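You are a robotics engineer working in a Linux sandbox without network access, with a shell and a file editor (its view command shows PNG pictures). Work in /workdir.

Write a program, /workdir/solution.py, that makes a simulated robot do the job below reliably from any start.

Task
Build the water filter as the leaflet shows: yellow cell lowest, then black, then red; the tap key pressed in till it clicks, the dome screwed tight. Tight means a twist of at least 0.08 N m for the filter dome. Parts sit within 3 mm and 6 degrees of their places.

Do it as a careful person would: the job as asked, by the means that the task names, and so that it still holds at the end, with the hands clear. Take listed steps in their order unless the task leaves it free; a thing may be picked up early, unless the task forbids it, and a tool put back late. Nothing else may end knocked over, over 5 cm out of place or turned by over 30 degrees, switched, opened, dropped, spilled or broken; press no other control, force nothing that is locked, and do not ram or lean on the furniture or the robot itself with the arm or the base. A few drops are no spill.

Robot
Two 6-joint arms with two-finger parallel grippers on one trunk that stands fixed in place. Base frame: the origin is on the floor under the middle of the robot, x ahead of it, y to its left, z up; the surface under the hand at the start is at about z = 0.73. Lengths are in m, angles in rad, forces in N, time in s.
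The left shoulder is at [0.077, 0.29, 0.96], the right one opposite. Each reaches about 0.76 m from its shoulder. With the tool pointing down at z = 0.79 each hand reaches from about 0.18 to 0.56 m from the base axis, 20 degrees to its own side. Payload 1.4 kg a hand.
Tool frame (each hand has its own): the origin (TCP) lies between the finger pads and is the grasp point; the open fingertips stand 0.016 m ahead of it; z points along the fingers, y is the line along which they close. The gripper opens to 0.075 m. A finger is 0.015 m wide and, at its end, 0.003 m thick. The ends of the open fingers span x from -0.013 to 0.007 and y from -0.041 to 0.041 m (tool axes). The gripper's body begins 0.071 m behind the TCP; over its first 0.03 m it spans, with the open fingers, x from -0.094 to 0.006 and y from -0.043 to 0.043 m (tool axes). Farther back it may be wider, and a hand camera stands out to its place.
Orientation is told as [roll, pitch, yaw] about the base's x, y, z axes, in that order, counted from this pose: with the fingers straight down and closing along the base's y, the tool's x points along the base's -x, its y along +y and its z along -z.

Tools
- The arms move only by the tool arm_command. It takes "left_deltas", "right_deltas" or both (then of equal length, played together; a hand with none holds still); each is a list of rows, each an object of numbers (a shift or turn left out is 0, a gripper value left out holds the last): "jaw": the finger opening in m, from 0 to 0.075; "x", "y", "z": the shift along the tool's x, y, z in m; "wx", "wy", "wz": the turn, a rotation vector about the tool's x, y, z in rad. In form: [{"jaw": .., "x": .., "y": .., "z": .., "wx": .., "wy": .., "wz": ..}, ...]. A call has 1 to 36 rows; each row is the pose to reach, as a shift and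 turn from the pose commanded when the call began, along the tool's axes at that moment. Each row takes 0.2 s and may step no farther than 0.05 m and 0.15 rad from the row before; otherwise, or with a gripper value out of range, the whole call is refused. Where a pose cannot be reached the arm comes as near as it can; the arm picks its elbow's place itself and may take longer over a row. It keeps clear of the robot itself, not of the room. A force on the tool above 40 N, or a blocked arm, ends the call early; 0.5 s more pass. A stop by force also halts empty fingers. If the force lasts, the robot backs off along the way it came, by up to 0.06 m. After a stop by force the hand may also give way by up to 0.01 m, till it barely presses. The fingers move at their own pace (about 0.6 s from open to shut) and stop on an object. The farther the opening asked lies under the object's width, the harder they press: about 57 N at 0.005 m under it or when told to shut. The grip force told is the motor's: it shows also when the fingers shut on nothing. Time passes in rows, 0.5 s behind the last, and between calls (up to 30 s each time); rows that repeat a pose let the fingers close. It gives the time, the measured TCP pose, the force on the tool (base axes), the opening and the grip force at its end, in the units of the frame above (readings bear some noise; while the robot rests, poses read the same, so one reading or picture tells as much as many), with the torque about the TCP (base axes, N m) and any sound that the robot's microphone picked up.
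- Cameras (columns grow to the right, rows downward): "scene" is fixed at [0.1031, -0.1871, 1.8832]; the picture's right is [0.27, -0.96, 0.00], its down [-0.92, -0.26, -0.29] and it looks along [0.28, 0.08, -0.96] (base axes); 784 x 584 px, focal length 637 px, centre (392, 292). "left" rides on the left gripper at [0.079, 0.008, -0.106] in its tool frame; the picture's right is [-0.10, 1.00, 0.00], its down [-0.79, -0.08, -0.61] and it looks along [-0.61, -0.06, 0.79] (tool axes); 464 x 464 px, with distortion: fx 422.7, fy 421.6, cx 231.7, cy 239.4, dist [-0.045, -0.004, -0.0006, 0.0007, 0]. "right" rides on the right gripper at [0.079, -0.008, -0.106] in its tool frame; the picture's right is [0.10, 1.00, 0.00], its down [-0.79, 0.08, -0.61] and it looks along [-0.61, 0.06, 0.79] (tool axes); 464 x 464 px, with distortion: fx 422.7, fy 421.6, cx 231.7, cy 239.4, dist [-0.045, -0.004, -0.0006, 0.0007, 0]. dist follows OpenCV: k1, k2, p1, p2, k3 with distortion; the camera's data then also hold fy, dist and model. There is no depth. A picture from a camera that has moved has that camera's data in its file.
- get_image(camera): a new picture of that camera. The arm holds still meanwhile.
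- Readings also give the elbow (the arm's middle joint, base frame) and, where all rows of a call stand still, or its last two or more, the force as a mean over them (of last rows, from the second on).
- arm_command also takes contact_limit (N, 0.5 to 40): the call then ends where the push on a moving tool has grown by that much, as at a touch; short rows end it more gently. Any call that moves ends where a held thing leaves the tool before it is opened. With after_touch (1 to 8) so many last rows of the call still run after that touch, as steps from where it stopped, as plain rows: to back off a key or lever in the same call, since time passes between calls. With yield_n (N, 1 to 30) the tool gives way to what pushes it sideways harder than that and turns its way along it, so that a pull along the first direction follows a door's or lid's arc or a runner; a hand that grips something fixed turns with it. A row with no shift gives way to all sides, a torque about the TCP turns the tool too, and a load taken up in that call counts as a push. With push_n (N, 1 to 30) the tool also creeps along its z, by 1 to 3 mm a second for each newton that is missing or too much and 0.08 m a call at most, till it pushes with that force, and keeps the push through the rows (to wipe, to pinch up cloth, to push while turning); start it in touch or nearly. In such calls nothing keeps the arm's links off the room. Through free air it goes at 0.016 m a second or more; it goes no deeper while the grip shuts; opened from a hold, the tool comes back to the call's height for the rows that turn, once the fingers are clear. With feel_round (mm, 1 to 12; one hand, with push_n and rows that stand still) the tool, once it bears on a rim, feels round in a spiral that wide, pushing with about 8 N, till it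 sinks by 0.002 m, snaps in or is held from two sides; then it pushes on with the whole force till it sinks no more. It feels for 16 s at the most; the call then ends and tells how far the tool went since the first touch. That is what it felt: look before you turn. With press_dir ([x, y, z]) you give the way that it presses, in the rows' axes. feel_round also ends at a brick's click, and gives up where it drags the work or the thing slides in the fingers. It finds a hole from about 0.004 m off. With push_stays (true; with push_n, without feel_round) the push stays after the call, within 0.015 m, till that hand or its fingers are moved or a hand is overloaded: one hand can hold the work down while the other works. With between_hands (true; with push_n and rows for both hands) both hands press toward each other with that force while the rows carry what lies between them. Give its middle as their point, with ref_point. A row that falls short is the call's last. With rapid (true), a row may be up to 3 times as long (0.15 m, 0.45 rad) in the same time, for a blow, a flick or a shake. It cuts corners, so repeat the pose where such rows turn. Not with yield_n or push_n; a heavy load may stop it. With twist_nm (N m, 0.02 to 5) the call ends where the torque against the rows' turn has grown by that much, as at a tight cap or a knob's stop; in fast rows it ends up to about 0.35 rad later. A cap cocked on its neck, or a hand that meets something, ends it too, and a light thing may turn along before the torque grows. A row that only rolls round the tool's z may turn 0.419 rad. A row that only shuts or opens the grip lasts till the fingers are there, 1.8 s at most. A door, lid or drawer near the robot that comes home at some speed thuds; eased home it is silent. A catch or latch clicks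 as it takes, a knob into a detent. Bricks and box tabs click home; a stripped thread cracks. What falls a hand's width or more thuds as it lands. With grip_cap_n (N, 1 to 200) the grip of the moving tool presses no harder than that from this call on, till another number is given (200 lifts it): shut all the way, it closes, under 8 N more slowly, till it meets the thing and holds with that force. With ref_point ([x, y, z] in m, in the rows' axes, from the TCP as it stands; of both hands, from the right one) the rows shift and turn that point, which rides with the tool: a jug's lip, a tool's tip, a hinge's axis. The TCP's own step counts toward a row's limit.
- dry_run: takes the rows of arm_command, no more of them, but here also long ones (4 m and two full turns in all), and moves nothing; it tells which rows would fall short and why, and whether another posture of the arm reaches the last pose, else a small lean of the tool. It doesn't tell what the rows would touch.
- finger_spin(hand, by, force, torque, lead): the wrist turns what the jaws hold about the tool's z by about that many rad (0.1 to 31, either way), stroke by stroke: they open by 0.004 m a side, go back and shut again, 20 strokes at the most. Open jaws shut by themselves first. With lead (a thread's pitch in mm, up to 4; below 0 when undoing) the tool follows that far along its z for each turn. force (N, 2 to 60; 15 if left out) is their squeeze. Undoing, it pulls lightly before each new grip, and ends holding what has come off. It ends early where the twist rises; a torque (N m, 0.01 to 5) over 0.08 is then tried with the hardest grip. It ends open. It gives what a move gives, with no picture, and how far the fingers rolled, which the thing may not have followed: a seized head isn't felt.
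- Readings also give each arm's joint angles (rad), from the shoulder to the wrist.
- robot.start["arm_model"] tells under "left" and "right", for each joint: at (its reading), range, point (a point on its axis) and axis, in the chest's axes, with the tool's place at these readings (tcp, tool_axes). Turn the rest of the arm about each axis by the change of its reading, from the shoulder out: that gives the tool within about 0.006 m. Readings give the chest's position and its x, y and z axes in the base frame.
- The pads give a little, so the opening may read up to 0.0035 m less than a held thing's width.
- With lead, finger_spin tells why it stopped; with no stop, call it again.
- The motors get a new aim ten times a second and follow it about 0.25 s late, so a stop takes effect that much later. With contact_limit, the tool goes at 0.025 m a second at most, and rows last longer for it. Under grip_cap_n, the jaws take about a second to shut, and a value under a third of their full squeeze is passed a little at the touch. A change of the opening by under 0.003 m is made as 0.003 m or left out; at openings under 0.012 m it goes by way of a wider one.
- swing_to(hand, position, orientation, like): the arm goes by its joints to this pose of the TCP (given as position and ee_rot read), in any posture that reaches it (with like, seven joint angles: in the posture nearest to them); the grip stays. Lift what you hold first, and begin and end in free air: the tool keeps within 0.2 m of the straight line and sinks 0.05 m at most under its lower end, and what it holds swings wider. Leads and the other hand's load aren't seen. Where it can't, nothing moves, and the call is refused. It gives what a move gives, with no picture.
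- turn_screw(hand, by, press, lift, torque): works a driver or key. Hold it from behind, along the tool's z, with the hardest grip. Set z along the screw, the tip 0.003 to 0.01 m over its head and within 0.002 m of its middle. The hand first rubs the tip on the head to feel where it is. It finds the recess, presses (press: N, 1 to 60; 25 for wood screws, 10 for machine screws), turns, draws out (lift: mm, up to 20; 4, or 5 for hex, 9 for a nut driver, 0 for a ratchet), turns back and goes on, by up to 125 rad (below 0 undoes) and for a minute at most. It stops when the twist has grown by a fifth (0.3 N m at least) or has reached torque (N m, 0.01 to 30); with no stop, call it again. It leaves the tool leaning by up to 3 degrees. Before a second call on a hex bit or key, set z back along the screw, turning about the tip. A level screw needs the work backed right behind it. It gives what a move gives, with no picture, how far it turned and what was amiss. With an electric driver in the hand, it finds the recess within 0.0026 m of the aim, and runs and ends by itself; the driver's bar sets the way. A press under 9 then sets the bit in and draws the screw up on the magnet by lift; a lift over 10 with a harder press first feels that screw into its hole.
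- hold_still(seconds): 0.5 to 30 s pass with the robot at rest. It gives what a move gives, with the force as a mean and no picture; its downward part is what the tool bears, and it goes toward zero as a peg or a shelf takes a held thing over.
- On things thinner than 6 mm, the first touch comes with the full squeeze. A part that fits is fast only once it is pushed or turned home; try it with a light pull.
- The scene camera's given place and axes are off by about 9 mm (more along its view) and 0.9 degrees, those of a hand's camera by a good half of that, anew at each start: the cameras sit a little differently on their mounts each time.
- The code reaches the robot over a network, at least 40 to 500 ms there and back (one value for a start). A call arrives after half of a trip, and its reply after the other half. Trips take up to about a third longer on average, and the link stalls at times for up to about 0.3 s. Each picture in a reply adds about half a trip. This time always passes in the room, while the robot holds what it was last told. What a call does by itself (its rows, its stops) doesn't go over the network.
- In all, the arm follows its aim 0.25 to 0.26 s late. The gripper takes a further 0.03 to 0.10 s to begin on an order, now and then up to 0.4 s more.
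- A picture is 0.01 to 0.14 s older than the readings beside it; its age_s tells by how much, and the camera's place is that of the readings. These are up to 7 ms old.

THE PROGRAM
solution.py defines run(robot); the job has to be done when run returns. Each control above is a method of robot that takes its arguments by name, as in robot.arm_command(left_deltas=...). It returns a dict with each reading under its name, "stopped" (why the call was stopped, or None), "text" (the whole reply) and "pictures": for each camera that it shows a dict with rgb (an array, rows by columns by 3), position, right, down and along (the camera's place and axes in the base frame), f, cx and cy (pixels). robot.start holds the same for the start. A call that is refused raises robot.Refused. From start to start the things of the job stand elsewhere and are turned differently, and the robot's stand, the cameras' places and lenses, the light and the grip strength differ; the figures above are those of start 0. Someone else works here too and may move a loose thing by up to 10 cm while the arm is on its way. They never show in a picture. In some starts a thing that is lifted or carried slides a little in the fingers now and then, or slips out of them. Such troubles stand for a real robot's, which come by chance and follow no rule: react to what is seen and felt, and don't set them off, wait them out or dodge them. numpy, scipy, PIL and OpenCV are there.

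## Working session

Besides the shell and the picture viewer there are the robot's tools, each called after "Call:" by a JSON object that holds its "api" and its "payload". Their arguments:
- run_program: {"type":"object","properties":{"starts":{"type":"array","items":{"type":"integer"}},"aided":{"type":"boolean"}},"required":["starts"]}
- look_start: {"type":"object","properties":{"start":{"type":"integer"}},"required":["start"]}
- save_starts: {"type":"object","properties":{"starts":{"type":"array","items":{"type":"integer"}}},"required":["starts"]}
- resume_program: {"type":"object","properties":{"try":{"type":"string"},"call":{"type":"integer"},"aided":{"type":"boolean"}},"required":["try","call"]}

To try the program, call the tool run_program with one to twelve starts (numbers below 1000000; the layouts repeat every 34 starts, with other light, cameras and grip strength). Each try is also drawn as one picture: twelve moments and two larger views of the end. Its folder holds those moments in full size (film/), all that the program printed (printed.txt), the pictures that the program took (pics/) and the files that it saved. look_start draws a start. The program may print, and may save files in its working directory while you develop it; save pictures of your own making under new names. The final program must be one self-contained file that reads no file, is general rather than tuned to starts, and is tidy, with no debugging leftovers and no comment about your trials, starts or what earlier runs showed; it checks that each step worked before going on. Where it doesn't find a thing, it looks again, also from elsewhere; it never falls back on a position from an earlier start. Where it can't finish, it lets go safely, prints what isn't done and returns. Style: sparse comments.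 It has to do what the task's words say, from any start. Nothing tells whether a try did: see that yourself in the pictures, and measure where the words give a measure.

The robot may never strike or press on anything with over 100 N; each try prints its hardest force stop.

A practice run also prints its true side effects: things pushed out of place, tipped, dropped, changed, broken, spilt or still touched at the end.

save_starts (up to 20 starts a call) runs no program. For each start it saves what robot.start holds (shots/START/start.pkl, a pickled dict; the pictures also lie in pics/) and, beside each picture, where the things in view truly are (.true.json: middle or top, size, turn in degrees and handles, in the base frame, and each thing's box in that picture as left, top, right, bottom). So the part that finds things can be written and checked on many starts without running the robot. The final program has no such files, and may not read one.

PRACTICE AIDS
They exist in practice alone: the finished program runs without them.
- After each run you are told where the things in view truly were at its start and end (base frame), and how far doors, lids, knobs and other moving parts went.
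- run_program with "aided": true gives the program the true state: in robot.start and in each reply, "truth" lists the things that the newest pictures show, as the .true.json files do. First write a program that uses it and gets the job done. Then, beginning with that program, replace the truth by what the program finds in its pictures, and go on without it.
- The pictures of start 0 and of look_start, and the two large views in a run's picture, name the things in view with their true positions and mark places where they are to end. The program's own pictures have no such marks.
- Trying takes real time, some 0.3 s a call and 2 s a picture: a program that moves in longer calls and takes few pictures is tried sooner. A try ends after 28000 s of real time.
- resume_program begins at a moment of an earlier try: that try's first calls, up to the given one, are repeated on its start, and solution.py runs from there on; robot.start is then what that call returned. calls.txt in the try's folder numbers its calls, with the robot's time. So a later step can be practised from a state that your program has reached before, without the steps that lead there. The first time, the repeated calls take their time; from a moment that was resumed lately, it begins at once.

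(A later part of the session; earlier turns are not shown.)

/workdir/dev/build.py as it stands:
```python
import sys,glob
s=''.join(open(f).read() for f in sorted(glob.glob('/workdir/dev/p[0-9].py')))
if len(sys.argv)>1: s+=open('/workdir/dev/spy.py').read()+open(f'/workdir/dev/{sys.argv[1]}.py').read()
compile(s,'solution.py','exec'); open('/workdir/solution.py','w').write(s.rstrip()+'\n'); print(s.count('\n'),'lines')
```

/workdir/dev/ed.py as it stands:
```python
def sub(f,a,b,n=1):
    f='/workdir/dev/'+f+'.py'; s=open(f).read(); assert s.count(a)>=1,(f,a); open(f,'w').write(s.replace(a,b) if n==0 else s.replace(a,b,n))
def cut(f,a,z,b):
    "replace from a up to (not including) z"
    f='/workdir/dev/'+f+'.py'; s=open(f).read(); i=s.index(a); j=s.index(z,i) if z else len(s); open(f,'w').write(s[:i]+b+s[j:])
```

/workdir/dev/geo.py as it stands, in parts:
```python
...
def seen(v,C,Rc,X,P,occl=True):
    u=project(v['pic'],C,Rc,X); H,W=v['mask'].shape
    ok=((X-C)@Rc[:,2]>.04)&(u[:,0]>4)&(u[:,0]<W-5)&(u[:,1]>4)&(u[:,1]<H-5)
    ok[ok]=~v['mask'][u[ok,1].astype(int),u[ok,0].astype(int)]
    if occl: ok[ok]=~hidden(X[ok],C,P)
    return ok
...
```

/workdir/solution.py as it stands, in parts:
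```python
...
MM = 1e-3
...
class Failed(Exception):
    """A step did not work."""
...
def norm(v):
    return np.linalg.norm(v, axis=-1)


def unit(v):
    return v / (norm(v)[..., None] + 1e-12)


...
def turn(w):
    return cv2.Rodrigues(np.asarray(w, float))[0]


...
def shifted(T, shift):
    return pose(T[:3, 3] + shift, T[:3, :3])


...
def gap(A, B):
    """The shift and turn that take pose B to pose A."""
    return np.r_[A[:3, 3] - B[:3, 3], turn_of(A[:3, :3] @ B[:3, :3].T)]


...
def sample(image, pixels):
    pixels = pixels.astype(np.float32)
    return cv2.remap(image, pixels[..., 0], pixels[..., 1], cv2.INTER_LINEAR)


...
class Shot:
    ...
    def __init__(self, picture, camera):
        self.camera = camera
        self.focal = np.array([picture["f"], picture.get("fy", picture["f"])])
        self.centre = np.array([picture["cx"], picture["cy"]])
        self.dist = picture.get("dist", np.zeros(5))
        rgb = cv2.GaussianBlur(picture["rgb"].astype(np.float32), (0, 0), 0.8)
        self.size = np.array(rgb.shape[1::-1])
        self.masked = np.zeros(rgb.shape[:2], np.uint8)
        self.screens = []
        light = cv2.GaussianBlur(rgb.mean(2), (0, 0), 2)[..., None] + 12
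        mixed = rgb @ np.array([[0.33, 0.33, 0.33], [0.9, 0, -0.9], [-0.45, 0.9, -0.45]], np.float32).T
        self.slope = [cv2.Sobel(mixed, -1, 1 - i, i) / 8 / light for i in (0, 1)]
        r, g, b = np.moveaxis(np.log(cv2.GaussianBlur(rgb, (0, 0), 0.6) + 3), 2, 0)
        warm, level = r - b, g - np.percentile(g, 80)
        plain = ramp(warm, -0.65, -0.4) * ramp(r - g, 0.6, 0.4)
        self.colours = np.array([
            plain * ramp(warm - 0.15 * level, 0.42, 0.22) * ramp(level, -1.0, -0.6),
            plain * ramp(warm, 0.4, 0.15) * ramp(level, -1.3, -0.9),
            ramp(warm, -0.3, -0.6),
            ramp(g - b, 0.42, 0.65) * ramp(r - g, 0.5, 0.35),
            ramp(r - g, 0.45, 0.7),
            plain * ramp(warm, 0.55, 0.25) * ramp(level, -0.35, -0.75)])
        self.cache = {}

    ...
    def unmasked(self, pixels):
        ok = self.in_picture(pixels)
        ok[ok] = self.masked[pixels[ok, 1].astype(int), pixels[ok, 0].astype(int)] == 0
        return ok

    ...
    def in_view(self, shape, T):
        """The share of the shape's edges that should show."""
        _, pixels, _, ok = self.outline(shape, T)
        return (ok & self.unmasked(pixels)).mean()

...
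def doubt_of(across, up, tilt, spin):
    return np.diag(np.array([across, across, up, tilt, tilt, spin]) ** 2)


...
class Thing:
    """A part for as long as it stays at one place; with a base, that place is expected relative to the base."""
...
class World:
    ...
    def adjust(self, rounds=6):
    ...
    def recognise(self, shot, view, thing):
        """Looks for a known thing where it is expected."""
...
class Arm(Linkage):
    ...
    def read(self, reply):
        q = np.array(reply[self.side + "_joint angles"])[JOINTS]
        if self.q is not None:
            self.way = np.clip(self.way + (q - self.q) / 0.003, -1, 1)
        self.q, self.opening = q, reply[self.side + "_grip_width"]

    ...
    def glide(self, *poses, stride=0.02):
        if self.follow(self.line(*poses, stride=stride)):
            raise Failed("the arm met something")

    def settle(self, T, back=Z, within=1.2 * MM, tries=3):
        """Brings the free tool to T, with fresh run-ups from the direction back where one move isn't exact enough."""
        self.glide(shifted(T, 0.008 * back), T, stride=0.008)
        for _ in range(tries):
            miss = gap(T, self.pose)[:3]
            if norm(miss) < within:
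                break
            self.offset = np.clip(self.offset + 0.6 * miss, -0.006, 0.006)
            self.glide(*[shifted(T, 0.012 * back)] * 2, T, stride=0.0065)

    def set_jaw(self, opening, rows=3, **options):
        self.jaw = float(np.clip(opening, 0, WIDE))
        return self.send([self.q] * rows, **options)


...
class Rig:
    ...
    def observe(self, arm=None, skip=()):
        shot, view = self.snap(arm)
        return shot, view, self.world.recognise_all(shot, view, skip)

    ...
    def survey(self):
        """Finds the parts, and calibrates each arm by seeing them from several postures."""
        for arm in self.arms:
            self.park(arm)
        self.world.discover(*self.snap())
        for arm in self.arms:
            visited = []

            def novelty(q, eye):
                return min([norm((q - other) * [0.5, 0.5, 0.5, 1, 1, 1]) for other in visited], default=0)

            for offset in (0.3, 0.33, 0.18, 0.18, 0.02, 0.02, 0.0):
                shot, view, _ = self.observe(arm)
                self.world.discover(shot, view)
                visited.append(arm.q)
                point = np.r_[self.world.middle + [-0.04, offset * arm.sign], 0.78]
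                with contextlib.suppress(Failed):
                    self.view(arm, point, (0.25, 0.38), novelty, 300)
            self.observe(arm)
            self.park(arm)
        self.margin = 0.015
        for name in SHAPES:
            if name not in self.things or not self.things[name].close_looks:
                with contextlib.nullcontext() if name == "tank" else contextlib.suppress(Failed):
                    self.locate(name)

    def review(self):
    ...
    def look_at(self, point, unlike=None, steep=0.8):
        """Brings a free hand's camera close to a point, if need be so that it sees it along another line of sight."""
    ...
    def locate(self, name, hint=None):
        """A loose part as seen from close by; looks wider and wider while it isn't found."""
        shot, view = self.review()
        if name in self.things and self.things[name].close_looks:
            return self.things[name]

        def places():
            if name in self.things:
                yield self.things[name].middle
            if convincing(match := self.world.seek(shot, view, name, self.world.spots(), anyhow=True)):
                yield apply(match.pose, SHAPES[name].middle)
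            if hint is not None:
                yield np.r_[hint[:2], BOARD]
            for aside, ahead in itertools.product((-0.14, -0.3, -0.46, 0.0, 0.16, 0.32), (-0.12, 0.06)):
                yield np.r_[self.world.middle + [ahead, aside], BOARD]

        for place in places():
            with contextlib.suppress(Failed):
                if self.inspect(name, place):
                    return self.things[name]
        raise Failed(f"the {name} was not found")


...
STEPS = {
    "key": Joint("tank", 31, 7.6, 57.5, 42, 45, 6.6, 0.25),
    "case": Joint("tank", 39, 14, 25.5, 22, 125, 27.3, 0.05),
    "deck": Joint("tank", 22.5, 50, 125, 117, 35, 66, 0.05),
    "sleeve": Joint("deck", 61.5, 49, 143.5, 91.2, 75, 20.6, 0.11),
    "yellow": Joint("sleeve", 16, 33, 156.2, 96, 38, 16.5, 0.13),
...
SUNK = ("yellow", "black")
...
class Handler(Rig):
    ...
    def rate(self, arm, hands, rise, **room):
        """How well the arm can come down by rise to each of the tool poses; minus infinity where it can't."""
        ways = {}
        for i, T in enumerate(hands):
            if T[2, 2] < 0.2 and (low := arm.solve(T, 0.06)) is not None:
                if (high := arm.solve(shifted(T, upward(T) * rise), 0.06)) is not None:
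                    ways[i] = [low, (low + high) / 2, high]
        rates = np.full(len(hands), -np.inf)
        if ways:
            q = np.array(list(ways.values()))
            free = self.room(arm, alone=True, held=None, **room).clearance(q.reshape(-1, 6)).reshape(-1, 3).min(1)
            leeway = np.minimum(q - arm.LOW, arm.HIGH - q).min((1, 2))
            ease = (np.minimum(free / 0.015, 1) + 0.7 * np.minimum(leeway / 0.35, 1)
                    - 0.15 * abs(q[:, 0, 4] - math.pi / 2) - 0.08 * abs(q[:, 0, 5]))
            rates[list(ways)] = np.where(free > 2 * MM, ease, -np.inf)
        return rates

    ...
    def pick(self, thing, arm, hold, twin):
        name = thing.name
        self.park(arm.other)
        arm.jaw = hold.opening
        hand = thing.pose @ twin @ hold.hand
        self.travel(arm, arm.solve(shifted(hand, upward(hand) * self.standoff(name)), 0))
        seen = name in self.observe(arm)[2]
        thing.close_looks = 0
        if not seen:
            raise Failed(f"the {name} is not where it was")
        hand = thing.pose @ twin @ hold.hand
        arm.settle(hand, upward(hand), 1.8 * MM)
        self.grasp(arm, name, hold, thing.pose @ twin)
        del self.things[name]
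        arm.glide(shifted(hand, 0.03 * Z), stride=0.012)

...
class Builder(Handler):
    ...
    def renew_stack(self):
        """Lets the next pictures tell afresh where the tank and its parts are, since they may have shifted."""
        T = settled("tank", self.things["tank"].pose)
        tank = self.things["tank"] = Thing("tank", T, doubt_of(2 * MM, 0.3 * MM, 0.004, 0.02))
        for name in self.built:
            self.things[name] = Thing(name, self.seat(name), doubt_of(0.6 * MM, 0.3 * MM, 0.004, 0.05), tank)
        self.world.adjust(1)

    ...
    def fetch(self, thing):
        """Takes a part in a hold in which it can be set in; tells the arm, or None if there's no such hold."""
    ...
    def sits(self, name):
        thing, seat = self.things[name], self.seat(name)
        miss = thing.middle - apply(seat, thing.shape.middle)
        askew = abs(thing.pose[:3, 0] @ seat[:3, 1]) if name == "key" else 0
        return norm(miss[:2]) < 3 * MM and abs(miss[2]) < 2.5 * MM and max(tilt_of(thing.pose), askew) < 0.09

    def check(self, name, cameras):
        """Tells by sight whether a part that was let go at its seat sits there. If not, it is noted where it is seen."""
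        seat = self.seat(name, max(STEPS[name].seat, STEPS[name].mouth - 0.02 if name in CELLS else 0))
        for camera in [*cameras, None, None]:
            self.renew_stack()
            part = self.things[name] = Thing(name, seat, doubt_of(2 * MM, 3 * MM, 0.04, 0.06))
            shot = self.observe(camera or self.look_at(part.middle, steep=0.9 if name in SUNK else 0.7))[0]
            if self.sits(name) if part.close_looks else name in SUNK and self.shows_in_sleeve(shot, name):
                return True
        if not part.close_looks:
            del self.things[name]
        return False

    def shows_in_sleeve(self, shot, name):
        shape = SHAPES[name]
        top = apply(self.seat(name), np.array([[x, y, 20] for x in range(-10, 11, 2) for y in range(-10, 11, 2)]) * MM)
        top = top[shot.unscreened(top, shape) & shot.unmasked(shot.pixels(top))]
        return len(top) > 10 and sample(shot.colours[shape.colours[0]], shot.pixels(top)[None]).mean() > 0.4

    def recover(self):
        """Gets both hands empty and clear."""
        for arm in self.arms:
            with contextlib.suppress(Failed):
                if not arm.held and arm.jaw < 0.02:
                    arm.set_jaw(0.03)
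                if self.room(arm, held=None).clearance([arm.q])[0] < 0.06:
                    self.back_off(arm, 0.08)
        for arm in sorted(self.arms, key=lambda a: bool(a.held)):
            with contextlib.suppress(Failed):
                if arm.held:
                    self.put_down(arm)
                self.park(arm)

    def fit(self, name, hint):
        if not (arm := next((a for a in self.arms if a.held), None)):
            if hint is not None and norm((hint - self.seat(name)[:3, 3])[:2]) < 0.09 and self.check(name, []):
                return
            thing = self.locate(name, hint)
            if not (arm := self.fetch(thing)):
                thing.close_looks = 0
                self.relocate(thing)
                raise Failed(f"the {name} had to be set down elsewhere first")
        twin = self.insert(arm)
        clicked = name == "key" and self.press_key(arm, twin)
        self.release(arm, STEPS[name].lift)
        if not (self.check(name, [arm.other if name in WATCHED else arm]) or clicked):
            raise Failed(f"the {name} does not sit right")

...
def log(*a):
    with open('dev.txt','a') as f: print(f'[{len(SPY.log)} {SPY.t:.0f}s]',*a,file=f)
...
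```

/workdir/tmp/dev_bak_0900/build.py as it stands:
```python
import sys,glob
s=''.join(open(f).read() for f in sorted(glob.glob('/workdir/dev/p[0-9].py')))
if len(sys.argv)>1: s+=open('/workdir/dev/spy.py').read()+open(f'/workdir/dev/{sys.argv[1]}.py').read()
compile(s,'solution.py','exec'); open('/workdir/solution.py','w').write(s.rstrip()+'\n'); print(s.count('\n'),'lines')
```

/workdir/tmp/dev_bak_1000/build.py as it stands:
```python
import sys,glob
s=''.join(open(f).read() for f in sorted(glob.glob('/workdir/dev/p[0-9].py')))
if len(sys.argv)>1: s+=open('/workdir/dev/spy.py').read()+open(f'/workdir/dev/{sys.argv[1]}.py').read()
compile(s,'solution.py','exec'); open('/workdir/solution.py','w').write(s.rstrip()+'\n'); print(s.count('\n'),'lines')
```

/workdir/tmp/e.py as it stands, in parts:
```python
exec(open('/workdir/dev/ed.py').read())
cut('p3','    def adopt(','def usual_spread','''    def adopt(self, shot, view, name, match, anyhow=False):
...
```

```bash
cd /workdir && cat tmp/q7.py dev/rep.py dev/lib.py dev/show.py dev/ed.py; ls runs | tail -20; grep -n "check\|==" runs/013_start0/dev.txt | head -40
```

```text
exec(open('/workdir/dev/lib.py').read())
for run in ('013_start0','013_start4','013_start9','013_start18','011_start3','011_start14'):
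    s,L=pickle.load(open(f'runs/{run}/log.pkl','rb')); F=pickle.load(open(f'runs/{run}/fits.pkl','rb')); out=[];held=[]
    for i in sorted({f[0] for f in F}):
        if L[i]['tag'] not in CELLS or 'scene' in L[i]['pictures']: continue
        G={f[1]:f for f in F if f[0]==i and f[3]>.55}
        if 'sleeve' not in G: continue
        p=next(iter(L[i]['pictures'].values())); sh=Shot(p,G['sleeve'][6]); T=sh.camera@G['sleeve'][2]; g=np.log(cv2.GaussianBlur(p['rgb'].astype(np.float32),(0,0),1)+3)
        away=unit((T[:3,3]-sh.camera[:3,3])*[1,1,0]); c=apply(T,Z*.065); a=np.linspace(-.8,.8,9); side=np.cross(Z,away); d=np.cos(a)[:,None]*away+np.sin(a)[:,None]*side
        ins,fl=[sample(g,sh.pixels(c+r*d)[None])[0] for r in (.012,.021)]; near=sample(g,sh.pixels(c-.021*d)[None])[0]
        v=np.median(ins,0)-np.median(near,0); n=L[i]['tag']
        if n in G and norm((sh.camera@G[n][2])[:3,3]-c)<.06 and (sh.camera@G[n][2])[2,3]>c[2]+.005:
            w=np.median(sample(g,sh.pixels(apply(sh.camera@G[n][2],np.array([[x,y,.02] for x in(-.005,0,.005) for y in (-.005,0,.005)])))[None])[0],0)-np.median(near,0); held.append('%s %.1f/%.1f'%(n[0],w[1],w[0]-w[2]))
        else: out.append('%s %.1f/%.1f'%(n[0],v[1],v[0]-v[2]))
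    print(run,'clear',' '.join(out[:14]),'\n    held',' '.join(held[:8]))
# state(run,n): replays a run's own solution.py on its logged replies until call n+1 is asked for (or the method `until` is entered after n calls); returns the Builder in today's classes
import types,io,copy
class _Halt(BaseException): pass
def state(run,n,until=None):
    f=f'/workdir/tmp/st_{run}_{n}_{until}.pkl'
    if not os.path.exists(f):
        start,L=pickle.load(open(f'/workdir/runs/{run}/log.pkl','rb')); cwd=os.getcwd(); os.makedirs('/workdir/tmp/rep',exist_ok=True); os.chdir('/workdir/tmp/rep')
        m=types.ModuleType('old'); sys.modules['old']=m; exec(compile(open(f'/workdir/runs/{run}/solution.py').read(),'old','exec'),m.__dict__); B=[]
        class R:
            Refused=type('Refused',(Exception,),{}); i=0
            def __getattr__(s,name):
                def g(**k):
                    if s.i>=n: raise _Halt
                    o=L[s.i]; s.i+=1; assert o['call']==name,(s.i,name); return o
                return g
        r=R(); r.start=start; i0=m.Rig.__init__
        def ini(s,*a): B.append(s); i0(s,*a)
        m.Rig.__init__=ini
        if until:
            c,meth=until.split('.'); c=getattr(m,c); g0=getattr(c,meth)
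            def g(s,*a,**k):
                if r.i>=n: B[0].halt=(a,k,s); raise _Halt
                return g0(s,*a,**k)
            setattr(c,meth,g)
        m.SPY=m.Spy(r)
        try: m._run(m.SPY)
        except _Halt: pass
        b=B[0]; b.robot=b.left.robot=b.right.robot=None; os.chdir(cwd); pickle.dump(b,open(f,'wb'))
    class U(pickle.Unpickler):
        def find_class(s,mod,name): return globals()[name] if mod=='old' else super().find_class(mod,name)
    b=U(open(f,'rb')).load()
    for t in list(b.things.values())+[s[0] for v in b.world.views for s in v.sightings if s[0]]+[a.held for a in b.arms if a.held]: t.shape=SHAPES[t.name]
    return b
import sys,os,pickle,json,glob,time
os.environ['OMP_NUM_THREADS']='1'; os.environ['OPENBLAS_NUM_THREADS']='1'
sys.path.insert(0,'/workdir/dev')
for _f in sorted(glob.glob('/workdir/dev/p[0-9].py')): exec(compile(open(_f).read(),_f,'exec'))
from sheet import sheet
np.set_printoptions(precision=4,suppress=True,linewidth=170); cv2.setNumThreads(1)
SHORT={'filter tank':'tank','tap key':'key','mineral stone case':'case','filter deck':'deck','cartridge sleeve':'sleeve','sand cell':'yellow','charcoal cell':'black','resin cell':'red','filter dome':'dome','tank ring':'ring','tank lid':'lid','teak board':'board'}
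def camof(pic):
    U,_,V=np.linalg.svd(np.stack([pic['right'],pic['down'],pic['along']],1)); return pose(pic['position'],U@V)
def draw(shot,rgb,items,scale=1):
    im=np.clip(rgb[:,:,::-1]*min(2.,235/np.percentile(rgb,99.5)),0,255).astype(np.uint8); im=cv2.resize(im,None,fx=scale,fy=scale,interpolation=cv2.INTER_CUBIC)
    for k in cv2.findContours(cv2.resize(shot.masked,im.shape[1::-1]),cv2.RETR_LIST,cv2.CHAIN_APPROX_SIMPLE)[0]: cv2.polylines(im,[k],True,(160,0,160))
    for shape,T,txt in items:
        if T is None: continue
        _,u,_,ok=shot.outline(shape,T)
        for p in u[ok&shot.in_picture(u)]: cv2.circle(im,tuple((((p+.5)*scale-.5)*8).astype(int).tolist()),5,(0,255,0),-1,cv2.LINE_AA,3)
        c=shot.pixels(T[:3,3])*scale
        if abs(c).max()<3000: cv2.putText(im,txt,tuple(c.astype(int).tolist()),0,.4,(0,255,255),1)
    return im
IDX=[0,1,3,4,5,6]
def logviews(run):
    s,L=pickle.load(open(f'/workdir/runs/{run}/log.pkl','rb')); last=dict(s); V=[]; way={h:np.zeros(6) for h in('left','right')}; TT={}
    for l in [s]+L:
        for t in l.get('truth',[]):
            if t['name'] in SHORT: TT.setdefault(SHORT[t['name']],t)
    for i,l in enumerate(L):
        if 't' in l:
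            for h in way:
                d=(np.array(l[h+'_joint angles'])-last[h+'_joint angles'])[IDX]; way[h]=np.clip(way[h]+d/.004,-1,1)
        last.update(l); TT.update({SHORT[t['name']]:t for t in l.get('truth',[]) if t['name'] in SHORT})
        for c,p in l.get('pictures',{}).items():
            v=dict(i=i,cam=c,pic=p,tag=l.get('tag'),truth=dict(TT))
            if c!='scene': v.update(q=np.array(last[c+'_joint angles'])[IDX],way=way[c].copy(),w=last[c+'_grip_width'])
            V.append(v)
    return s,V
def replay(run,h):
    s,L=pickle.load(open(f'/workdir/runs/{run}/log.pkl','rb')); K=Linkage(h)
    P=lambda o:pose(o[h+'_position'],Rotation.from_euler('xyz',o[h+'_ee_rot']).as_matrix()@FINGERS_DOWN); T=P(s); out=[]
    for i,l in enumerate(L):
        if l['call']=='arm_command' and h+'_deltas' in l['args']:
            rows=[T@pose([r[c] for c in 'xyz'],turn([r['w'+c] for c in 'xyz'])) for r in l['args'][h+'_deltas']]; T=P(l) if l['stopped'] else rows[-1]
            out.append(dict(i=i,tag=l['tag'],cmd=np.array([K.solve_nominal(r) for r in rows]),q=K.solve_nominal(P(l)),l=l))
    return out
def fitsheet(run,idx,cols=4,scale=1,out='/workdir/tmp/s.png',only=None):
    s,L=pickle.load(open(f'/workdir/runs/{run}/log.pkl','rb')); F=pickle.load(open(f'/workdir/runs/{run}/fits.pkl','rb')); ims=[]
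    for i in idx:
        cam,p=next(iter(L[i]['pictures'].items())); sh=Shot(p,np.eye(4)); it=[]; txt=[]
        for f in F:
            if f[0]==i and f[1] and (not only or f[1] in only):
                sh.masked=np.unpackbits(f[7])[:sh.masked.size].reshape(sh.masked.shape); it.append((SHAPES[f[1]],f[2],'')); txt.append('%s %.2f %.2f %.2f'%(f[1],*f[3:6]))
        im=draw(sh,p['rgb'],it,scale)
        if cam=='scene': im=cv2.resize(im[int(100*scale):int(564*scale),int(120*scale):int(584*scale)],(int(464*scale),)*2)
        else: im=im[::-1,::-1].copy()
        for k,t in enumerate([f'{i} {cam} {L[i]["tag"]}']+txt): cv2.putText(im,t,(3,12+12*k),0,.4,(0,255,255),1)
        ims.append(im)
    while len(ims)%cols: ims.append(ims[0]*0)
    if os.path.exists(out): os.remove(out)
    cv2.imwrite(out,np.vstack([np.hstack(ims[k:k+cols]) for k in range(0,len(ims),cols)]))
def pics(run,tag=None):
    s,L=pickle.load(open(f'/workdir/runs/{run}/log.pkl','rb')); return [i for i,l in enumerate(L) if l.get('pictures') and (tag is None or l['tag']==tag)]
# show.py RUN tag|log-numbers [cols] [scale] [only,...]   (numbers as in dev.txt: the last picture before each; n+ = k-th earlier via tuples)
exec(open('/workdir/dev/lib.py').read())
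a=sys.argv; P=pics(a[1])
if a[2][0]=='[': idx=[max(i for i in P if i<n) for n in eval(a[2])]
elif '-' in a[2]: lo,hi=map(int,a[2].split('-')); idx=[i for i in P if lo<=i<hi]
else: idx=pics(a[1],a[2])
print(idx)
fitsheet(a[1],idx,int(a[3]) if len(a)>3 else 4,float(a[4]) if len(a)>4 else .85,only=a[5].split(',') if len(a)>5 else None)
def sub(f,a,b,n=1):
    f='/workdir/dev/'+f+'.py'; s=open(f).read(); assert s.count(a)>=1,(f,a); open(f,'w').write(s.replace(a,b) if n==0 else s.replace(a,b,n))
def cut(f,a,z,b):
    "replace from a up to (not including) z"
    f='/workdir/dev/'+f+'.py'; s=open(f).read(); i=s.index(a); j=s.index(z,i) if z else len(s); open(f,'w').write(s[:i]+b+s[j:])
009_start7
010_start0
010_start21
010_start7
011_start0
011_start12
011_start14
011_start18
011_start26
011_start3
011_start4
011_start9
012_start0
012_start18
012_start4
012_start9
013_start0
013_start18
013_start4
013_start9
2:[35 90s] == key
10:[78 157s]  check key True [ -0.6   1.6   1.4 -52.5  -8.7] true ([-100, 0, 0], 2, 89.0)
11:[78 157s] == case
14:[98 191s]  check case True [ 0.1  0.6 -1.1  2.8  3.2] true ([0, 1, -17], 0, -104.0)
15:[98 191s] == deck
22:[131 245s]  check deck True [ 0.2 -0.3 -0.5 -0.1  1.9] true ([0, -1, 68], 0, -106.0)
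23:[131 245s] == sleeve
26:[152 283s]  check sleeve True [0.  0.2 0.3 4.6 1. ] true ([0, -1, 62], 0, 20.0)
27:[152 283s] == yellow
30:[172 316s]  check yellow True [ 0.7  0.4 40.2 -0.   0. ] true ([0, -2, 44], 0, -158.0)
31:[172 316s] == black
35:[197 356s]  check black False [-0.3 -1.7 24.5 14.8  8.6] true ([-1, -2, 64], 0, 178.0)
37:[203 371s]  check black False [-0.4 -0.9 24.  24.9  7.5] true ([-1, -2, 64], 0, 178.0)
39:[216 400s]  check black False [-2.6 -0.  24.   2.4 -5. ] true ([0, -2, 64], 0, 178.0)
41:[230 428s]  check black False [ 0.1 -1.5 23.3 11.4  2.6] true ([0, -3, 64], 0, 177.0)
43:[244 458s]  check black False [ -1.3  -0.1  23.6  -8.9 -13.4] true ([-2, -1, 64], 0, 177.0)
45:[260 491s]  check black False [ 0.5 -2.4 24.3 15.1  5.4] true ([-3, 1, 64], 0, 177.0)
47:[276 525s]  check black False [-2.1  0.5 24.5 -6.9 -7.6] true ([-2, 0, 64], 0, 177.0)
49:[290 554s]  check black False [ -0.8  -1.9  24.4   7.2 -76.2] true ([0, -2, 64], 0, 176.0)
```

```bash
cd /workdir && cat > tmp/e1.py <<'EOF'
exec(open('/workdir/dev/ed.py').read())
sub('p2','''        r, g, b = np.moveaxis(np.log(cv2.GaussianBlur(rgb, (0, 0), 0.6) + 3), 2, 0)
''','''        self.tones = np.log(cv2.GaussianBlur(rgb, (0, 0), 0.6) + 3)
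        r, g, b = np.moveaxis(self.tones, 2, 0)
''')
cut('p7','    def check(self, name, cameras):','    def recover(self):','''    def check(self, name, cameras):
        """Tells by sight whether a part that was let go at its seat sits there. If not, it is noted where it is seen."""
        seat = self.seat(name, STEPS["red"].seat if name in SUNK else None)
        for camera in [*cameras, None, None]:
            self.renew_stack()
            part = self.things[name] = Thing(name, seat, doubt_of(2 * MM, 3 * MM, 0.04, 0.06))
            shot, view, matches = self.observe(camera or self.look_at(part.middle, steep=0.7), skip=SUNK)
            if name in SUNK:
                if "sleeve" in matches and self.mouth_is_clear(shot):
                    return True
                self.world.recognise(shot, view, part)
                self.world.adjust()
            elif part.close_looks and self.sits(name):
                return True
        if not part.close_looks:
            del self.things[name]
        return False

    def mouth_is_clear(self, shot):
        """Whether the sleeve's bare wall shows inside its mouth, so that no cell is stuck there."""
        mouth = self.seat("red", STEPS["red"].mouth)[:3, 3]
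        away = unit((mouth - shot.camera[:3, 3]) * [1, 1, 0])
        ways = np.array([turn(Z * angle) @ away for angle in np.linspace(-0.8, 0.8, 9)])
        pixels = shot.pixels(mouth + np.array([0.012 * ways, -0.021 * ways]))
        inside, flange = np.median(sample(shot.tones, pixels), 1)
        red, green, blue = inside - flange
        return shot.unmasked(pixels).mean() > 0.8 and red - blue < 0.6 and green > -1.55

''')
cut('p7','''            if hint is not None and norm((hint - self.seat''','''            if not (arm := self.fetch(thing)):''','''            over_seat = hint is not None and norm((hint - self.seat(name)[:3, 3])[:2]) < 0.09
            if over_seat and name not in SUNK and self.check(name, []):
                return
            if not (thing := self.locate(name, hint)):
                if over_seat and name in SUNK and self.check(name, []):
                    return
                raise Failed(f"the {name} was not found")
''')
sub('p5','''                    return self.things[name]
        raise Failed(f"the {name} was not found")''','''                    return self.things[name]
        return None''')
sub('p5','''                with contextlib.nullcontext() if name == "tank" else contextlib.suppress(Failed):
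                    self.locate(name)
''','''                if not self.locate(name) and name == "tank":
                    raise Failed("the tank was not found")
''')
sub('p6','''        seen = name in self.observe(arm)[2]
        thing.close_looks = 0
        if not seen:
''','''        shot, _, matches = self.observe(arm)
        thing.close_looks = 0
        if name not in matches and shot.in_view(thing.shape, thing.pose) > 0.4:
''')
sub('p6','''            ease = (np.minimum(free / 0.015, 1) + 0.7 * np.minimum(leeway / 0.35, 1)
''','''            ease = (np.minimum(free / 0.015, 1) + 0.7 * np.minimum(leeway / 0.35, 1) + 0.6 * np.minimum(q[:, 0, 2] - 1.1, 0)
''')
cut('p4','    def settle(self','    def set_jaw','''    def settle(self, T, back=Z, within=1.2 * MM):
        """Brings the free tool to T, with fresh run-ups from the direction back where one move isn't exact enough."""
        self.glide(shifted(T, 0.008 * back), shifted(T, 0.002 * back), T, stride=0.008)
        for leniency in (1, 1.1, 1.3, 1.6, 2):
            miss = gap(T, self.pose)[:3]
            if norm(miss) < within * leniency:
                break
            self.offset = np.clip(self.offset + 0.45 * miss, -0.006, 0.006)
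            self.glide(*(shifted(T, away * back) for away in (0.01, 0.01, 0.002, 0)), stride=0.005)

''')
EOF
python tmp/e1.py && python dev/build.py x6 && grep -n "skip" dev/p*.py && python -c "import ast;ast.parse(open('solution.py').read())"
```

```text
1973 lines
dev/p3.py:174:    def recognise_all(self, shot, view, skip=()):
dev/p3.py:179:            if thing.name not in skip and (match := self.recognise(shot, view, thing)):
dev/p5.py:65:    def observe(self, arm=None, skip=()):
dev/p5.py:67:        return shot, view, self.world.recognise_all(shot, view, skip)
dev/p5.py:152:        shot, view, _ = self.observe(self.look_at(place), skip=[name])
dev/p7.py:202:            shot, view, matches = self.observe(camera or self.look_at(part.middle, steep=0.7), skip=SUNK)
```

Call:
{"api": "run_program", "payload": {"starts": [0,5,6,8,15,16], "aided": true}}

```text
start 0: the program ran to its end; ended at 656 s after 378 calls; force stops 0; side effects: none; picture: runs/014_start0/film.png
truly, at the start (base frame, m): mineral stone case middle [0.52, 0.14, 0.765], turned -90.0 degrees; filter deck middle [0.385, 0.175, 0.755], turned -90.0 degrees; cartridge sleeve middle [0.303, -0.02, 0.774], turned 49.0 degrees; sand cell middle [0.319, -0.194, 0.752], turned -147.0 degrees; charcoal cell middle [0.585, -0.145, 0.752], turned 146.0 degrees; resin cell middle [0.581, -0.255, 0.752], turned -18.0 degrees; tank ring middle [0.385, 0.363, 0.784], turned -84.0 degrees; tank lid middle [0.452, -0.419, 0.761], turned -134.0 degrees; tap key middle [0.365, -0.25, 0.752], turned -9.0 degrees; filter dome middle [0.489, -0.141, 0.771], turned 179.0 degrees; filter tank middle [0.461, 0.0, 0.804], turned -90.0 degrees; teak board middle [0.46, 0.0, 0.742], turned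 -90.0 degrees; red checked towel middle [0.424, -0.737, 0.751], its own corners [[0.417, -0.645, 0.731], [0.355, -0.778, 0.731], [0.43, -0.826, 0.741], [0.454, -0.665, 0.731]], 25% lying open; wooden tray middle [-0.02, -0.615, 0.741], turned 0.0 degrees
truly, at the end (base frame, m): filter deck middle [0.479, 0.001, 0.872], turned -165.0 degrees; tank ring middle [0.479, 0.0, 0.914], turned -162.0 degrees; tank lid middle [0.48, 0.001, 0.968], turned -89.0 degrees; tap key middle [0.38, 0.0, 0.804], turned 89.0 degrees; filter dome middle [0.479, 0.001, 0.908], turned 47.0 degrees
cpu 94

start 5: the program ran to its end; ended at 798 s after 425 calls; force stops 0; side effects: none; picture: runs/014_start5/film.png
truly, at the start (base frame, m): mineral stone case middle [0.518, 0.148, 0.765], turned 8.0 degrees; filter deck middle [0.385, 0.175, 0.755], turned -90.0 degrees; cartridge sleeve middle [0.602, 0.232, 0.774], turned 145.0 degrees; sand cell middle [0.32, -0.096, 0.752], turned 4.0 degrees; charcoal cell middle [0.32, -0.039, 0.752], turned 86.0 degrees; resin cell middle [0.484, -0.418, 0.752], turned -98.0 degrees; tank ring middle [0.38, 0.389, 0.784], turned 115.0 degrees; tank lid middle [0.349, -0.401, 0.761], turned -115.0 degrees; tap key middle [0.551, -0.214, 0.752], turned -74.0 degrees; filter dome middle [0.589, -0.287, 0.771], turned 59.0 degrees; filter tank middle [0.461, 0.0, 0.804], turned -90.0 degrees; teak board middle [0.46, 0.0, 0.742], turned -90.0 degrees; red checked towel middle [0.424, -0.737, 0.751], its own corners [[0.417, -0.645, 0.731], [0.355, -0.778, 0.731], [0.43, -0.826, 0.741], [0.454, -0.665, 0.731]], 25% lying open; wooden tray middle [-0.02, -0.615, 0.741], turned 0.0 degrees
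truly, at the end (base frame, m): filter deck middle [0.481, 0.001, 0.872], turned -138.0 degrees; tank ring middle [0.481, -0.001, 0.914], turned 72.0 degrees; tank lid middle [0.482, 0.0, 0.968], turned -56.0 degrees; tap key middle [0.381, 0.0, 0.804], turned 90.0 degrees; filter dome middle [0.481, 0.001, 0.907], turned 28.0 degrees
the tank is not where it was; trying again
the dome slipped out of the fingers; trying again
cpu 107

start 6: the program ran to its end; ended at 650 s after 362 calls; force stops 0; side effects: none; picture: runs/014_start6/film.png
truly, at the start (base frame, m): mineral stone case middle [0.547, 0.196, 0.765], turned -162.0 degrees; filter deck middle [0.335, 0.225, 0.755], turned -90.0 degrees; cartridge sleeve middle [0.514, 0.278, 0.774], turned -95.0 degrees; sand cell middle [0.325, -0.107, 0.752], turned 154.0 degrees; charcoal cell middle [0.41, -0.085, 0.752], turned -21.0 degrees; resin cell middle [0.549, -0.215, 0.752], turned 16.0 degrees; tank ring middle [0.484, 0.432, 0.784], turned -41.0 degrees; tank lid middle [0.441, -0.352, 0.761], turned 88.0 degrees; tap key middle [0.506, -0.104, 0.752], turned -14.0 degrees; filter dome middle [0.268, -0.037, 0.771], turned -94.0 degrees; filter tank middle [0.411, 0.05, 0.804], turned -90.0 degrees; teak board middle [0.41, 0.05, 0.742], turned -90.0 degrees; red checked towel middle [0.374, -0.687, 0.751], its own corners [[0.367, -0.595, 0.731], [0.305, -0.728, 0.731], [0.38, -0.776, 0.741], [0.404, -0.615, 0.731]], 25% lying open; filter leaflet middle [0.697, -0.287, 0.863], turned -91.0 degrees
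truly, at the end (base frame, m): mineral stone case middle [0.435, 0.05, 0.787], turned -178.0 degrees; filter deck middle [0.437, 0.051, 0.872], turned -144.0 degrees; tank ring middle [0.437, 0.05, 0.914], turned -86.0 degrees; tank lid middle [0.437, 0.051, 0.968], turned 163.0 degrees; tap key middle [0.336, 0.052, 0.804], turned 91.0 degrees; filter dome middle [0.437, 0.051, 0.907], turned 137.0 degrees; red checked towel middle [0.374, -0.687, 0.751], its own corners [[0.367, -0.595, 0.731], [0.305, -0.728, 0.731], [0.38, -0.776, 0.741], [0.404, -0.615, 0.731]], 25% lying open
cpu 99

start 8: the program ran to its end; ended at 488 s after 274 calls; force stops 0; side effects: none; picture: runs/014_start8/film.png
truly, at the start (base frame, m): mineral stone case middle [0.293, -0.053, 0.765], turned 148.0 degrees; filter deck middle [0.385, 0.175, 0.755], turned -90.0 degrees; cartridge sleeve middle [0.568, 0.181, 0.774], turned -122.0 degrees; sand cell middle [0.558, -0.402, 0.752], turned -170.0 degrees; charcoal cell middle [0.525, -0.154, 0.752], turned -12.0 degrees; resin cell middle [0.577, -0.137, 0.752], turned -166.0 degrees; tank ring middle [0.427, 0.37, 0.784], turned -145.0 degrees; tank lid middle [0.376, -0.371, 0.761], turned -107.0 degrees; tap key middle [0.55, -0.319, 0.752], turned -97.0 degrees; filter dome middle [0.367, -0.178, 0.771], turned -63.0 degrees; filter tank middle [0.461, 0.0, 0.804], turned -90.0 degrees; teak board middle [0.46, 0.0, 0.742], turned -90.0 degrees; red checked towel middle [0.424, -0.737, 0.751], its own corners [[0.417, -0.645, 0.731], [0.355, -0.778, 0.731], [0.43, -0.826, 0.741], [0.454, -0.665, 0.731]], 25% lying open; wooden tray middle [-0.02, -0.615, 0.741], turned 0.0 degrees
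truly, at the end (base frame, m): mineral stone case middle [0.48, 0.001, 0.787], turned -159.0 degrees; filter deck middle [0.367, 0.188, 0.755], turned -94.0 degrees; cartridge sleeve middle [0.568, 0.181, 0.774], turned -122.0 degrees; sand cell middle [0.558, -0.402, 0.752], turned -170.0 degrees; charcoal cell middle [0.525, -0.154, 0.752], turned -12.0 degrees; resin cell middle [0.577, -0.137, 0.752], turned -166.0 degrees; tank ring middle [0.427, 0.37, 0.784], turned -145.0 degrees; tank lid middle [0.376, -0.371, 0.761], turned -107.0 degrees; tap key middle [0.38, 0.0, 0.804], turned 91.0 degrees; filter dome middle [0.367, -0.178, 0.771], turned -63.0 degrees
the case is not where it was; trying again
the deck can't be set in as it is held; trying again
the deck can't be set in as it is held; trying again
the deck can't be set in as it is held; trying again
the deck can't be set in as it is held; trying again
the deck can't be set in as it is held; trying again
the deck can't be set in as it is held; trying again
the deck can't be set in as it is held; trying again
the deck can't be set in as it is held; trying again
Stopped: the deck could not be fitted. Not done: deck, sleeve, yellow, black, red, dome, ring, lid.
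cpu 86

start 15: the program ran to its end; ended at 759 s after 391 calls; force stops 0; side effects: none; picture: runs/014_start15/film.png
truly, at the start (base frame, m): mineral stone case middle [0.496, 0.249, 0.765], turned 88.0 degrees; filter deck middle [0.335, 0.225, 0.755], turned -90.0 degrees; cartridge sleeve middle [0.54, 0.341, 0.774], turned 12.0 degrees; sand cell middle [0.517, -0.312, 0.752], turned -81.0 degrees; charcoal cell middle [0.536, -0.257, 0.752], turned 174.0 degrees; resin cell middle [0.265, 0.052, 0.752], turned 128.0 degrees; tank ring middle [0.303, 0.422, 0.784], turned 163.0 degrees; tank lid middle [0.32, -0.311, 0.761], turned 22.0 degrees; tap key middle [0.424, -0.11, 0.752], turned 50.0 degrees; filter dome middle [0.312, -0.1, 0.771], turned -49.0 degrees; filter tank middle [0.411, 0.05, 0.804], turned -90.0 degrees; teak board middle [0.41, 0.05, 0.742], turned -90.0 degrees; red checked towel middle [0.374, -0.687, 0.751], its own corners [[0.367, -0.595, 0.731], [0.305, -0.728, 0.731], [0.38, -0.776, 0.741], [0.404, -0.615, 0.731]], 25% lying open; filter leaflet middle [0.691, -0.26, 0.863], turned -90.0 degrees
truly, at the end (base frame, m): filter deck middle [0.429, 0.049, 0.872], turned -143.0 degrees; tank ring middle [0.429, 0.048, 0.914], turned 74.0 degrees; tank lid middle [0.43, 0.047, 0.968], turned 121.0 degrees; tap key middle [0.33, 0.05, 0.804], turned 90.0 degrees; filter dome middle [0.429, 0.049, 0.907], turned -158.0 degrees
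the deck slipped out of the fingers; trying again
the red does not sit right; trying again
the red did not come to lie well in the fingers; trying again
cpu 111

start 16: the program ran to its end; ended at 860 s after 374 calls; force stops 0; side effects: none; picture: runs/014_start16/film.png
truly, at the start (base frame, m): mineral stone case middle [0.589, 0.306, 0.765], turned -81.0 degrees; filter deck middle [0.385, 0.175, 0.755], turned -90.0 degrees; cartridge sleeve middle [0.545, 0.13, 0.774], turned 99.0 degrees; sand cell middle [0.607, -0.086, 0.752], turned -171.0 degrees; charcoal cell middle [0.581, -0.259, 0.752], turned -176.0 degrees; resin cell middle [0.446, -0.189, 0.752], turned -132.0 degrees; tank ring middle [0.366, 0.362, 0.784], turned 141.0 degrees; tank lid middle [0.385, -0.31, 0.761], turned -90.0 degrees; tap key middle [0.505, -0.417, 0.752], turned 176.0 degrees; filter dome middle [0.298, -0.183, 0.771], turned -114.0 degrees; filter tank middle [0.461, 0.0, 0.804], turned -90.0 degrees; teak board middle [0.46, 0.0, 0.742], turned -90.0 degrees
truly, at the end (base frame, m): filter deck middle [0.479, 0.002, 0.872], turned -154.0 degrees; tank ring middle [0.478, 0.001, 0.914], turned 85.0 degrees; tank lid middle [0.479, 0.001, 0.968], turned -60.0 degrees; tap key middle [0.38, 0.001, 0.804], turned 90.0 degrees; filter dome middle [0.479, 0.002, 0.908], turned -146.0 degrees
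cpu 96
```

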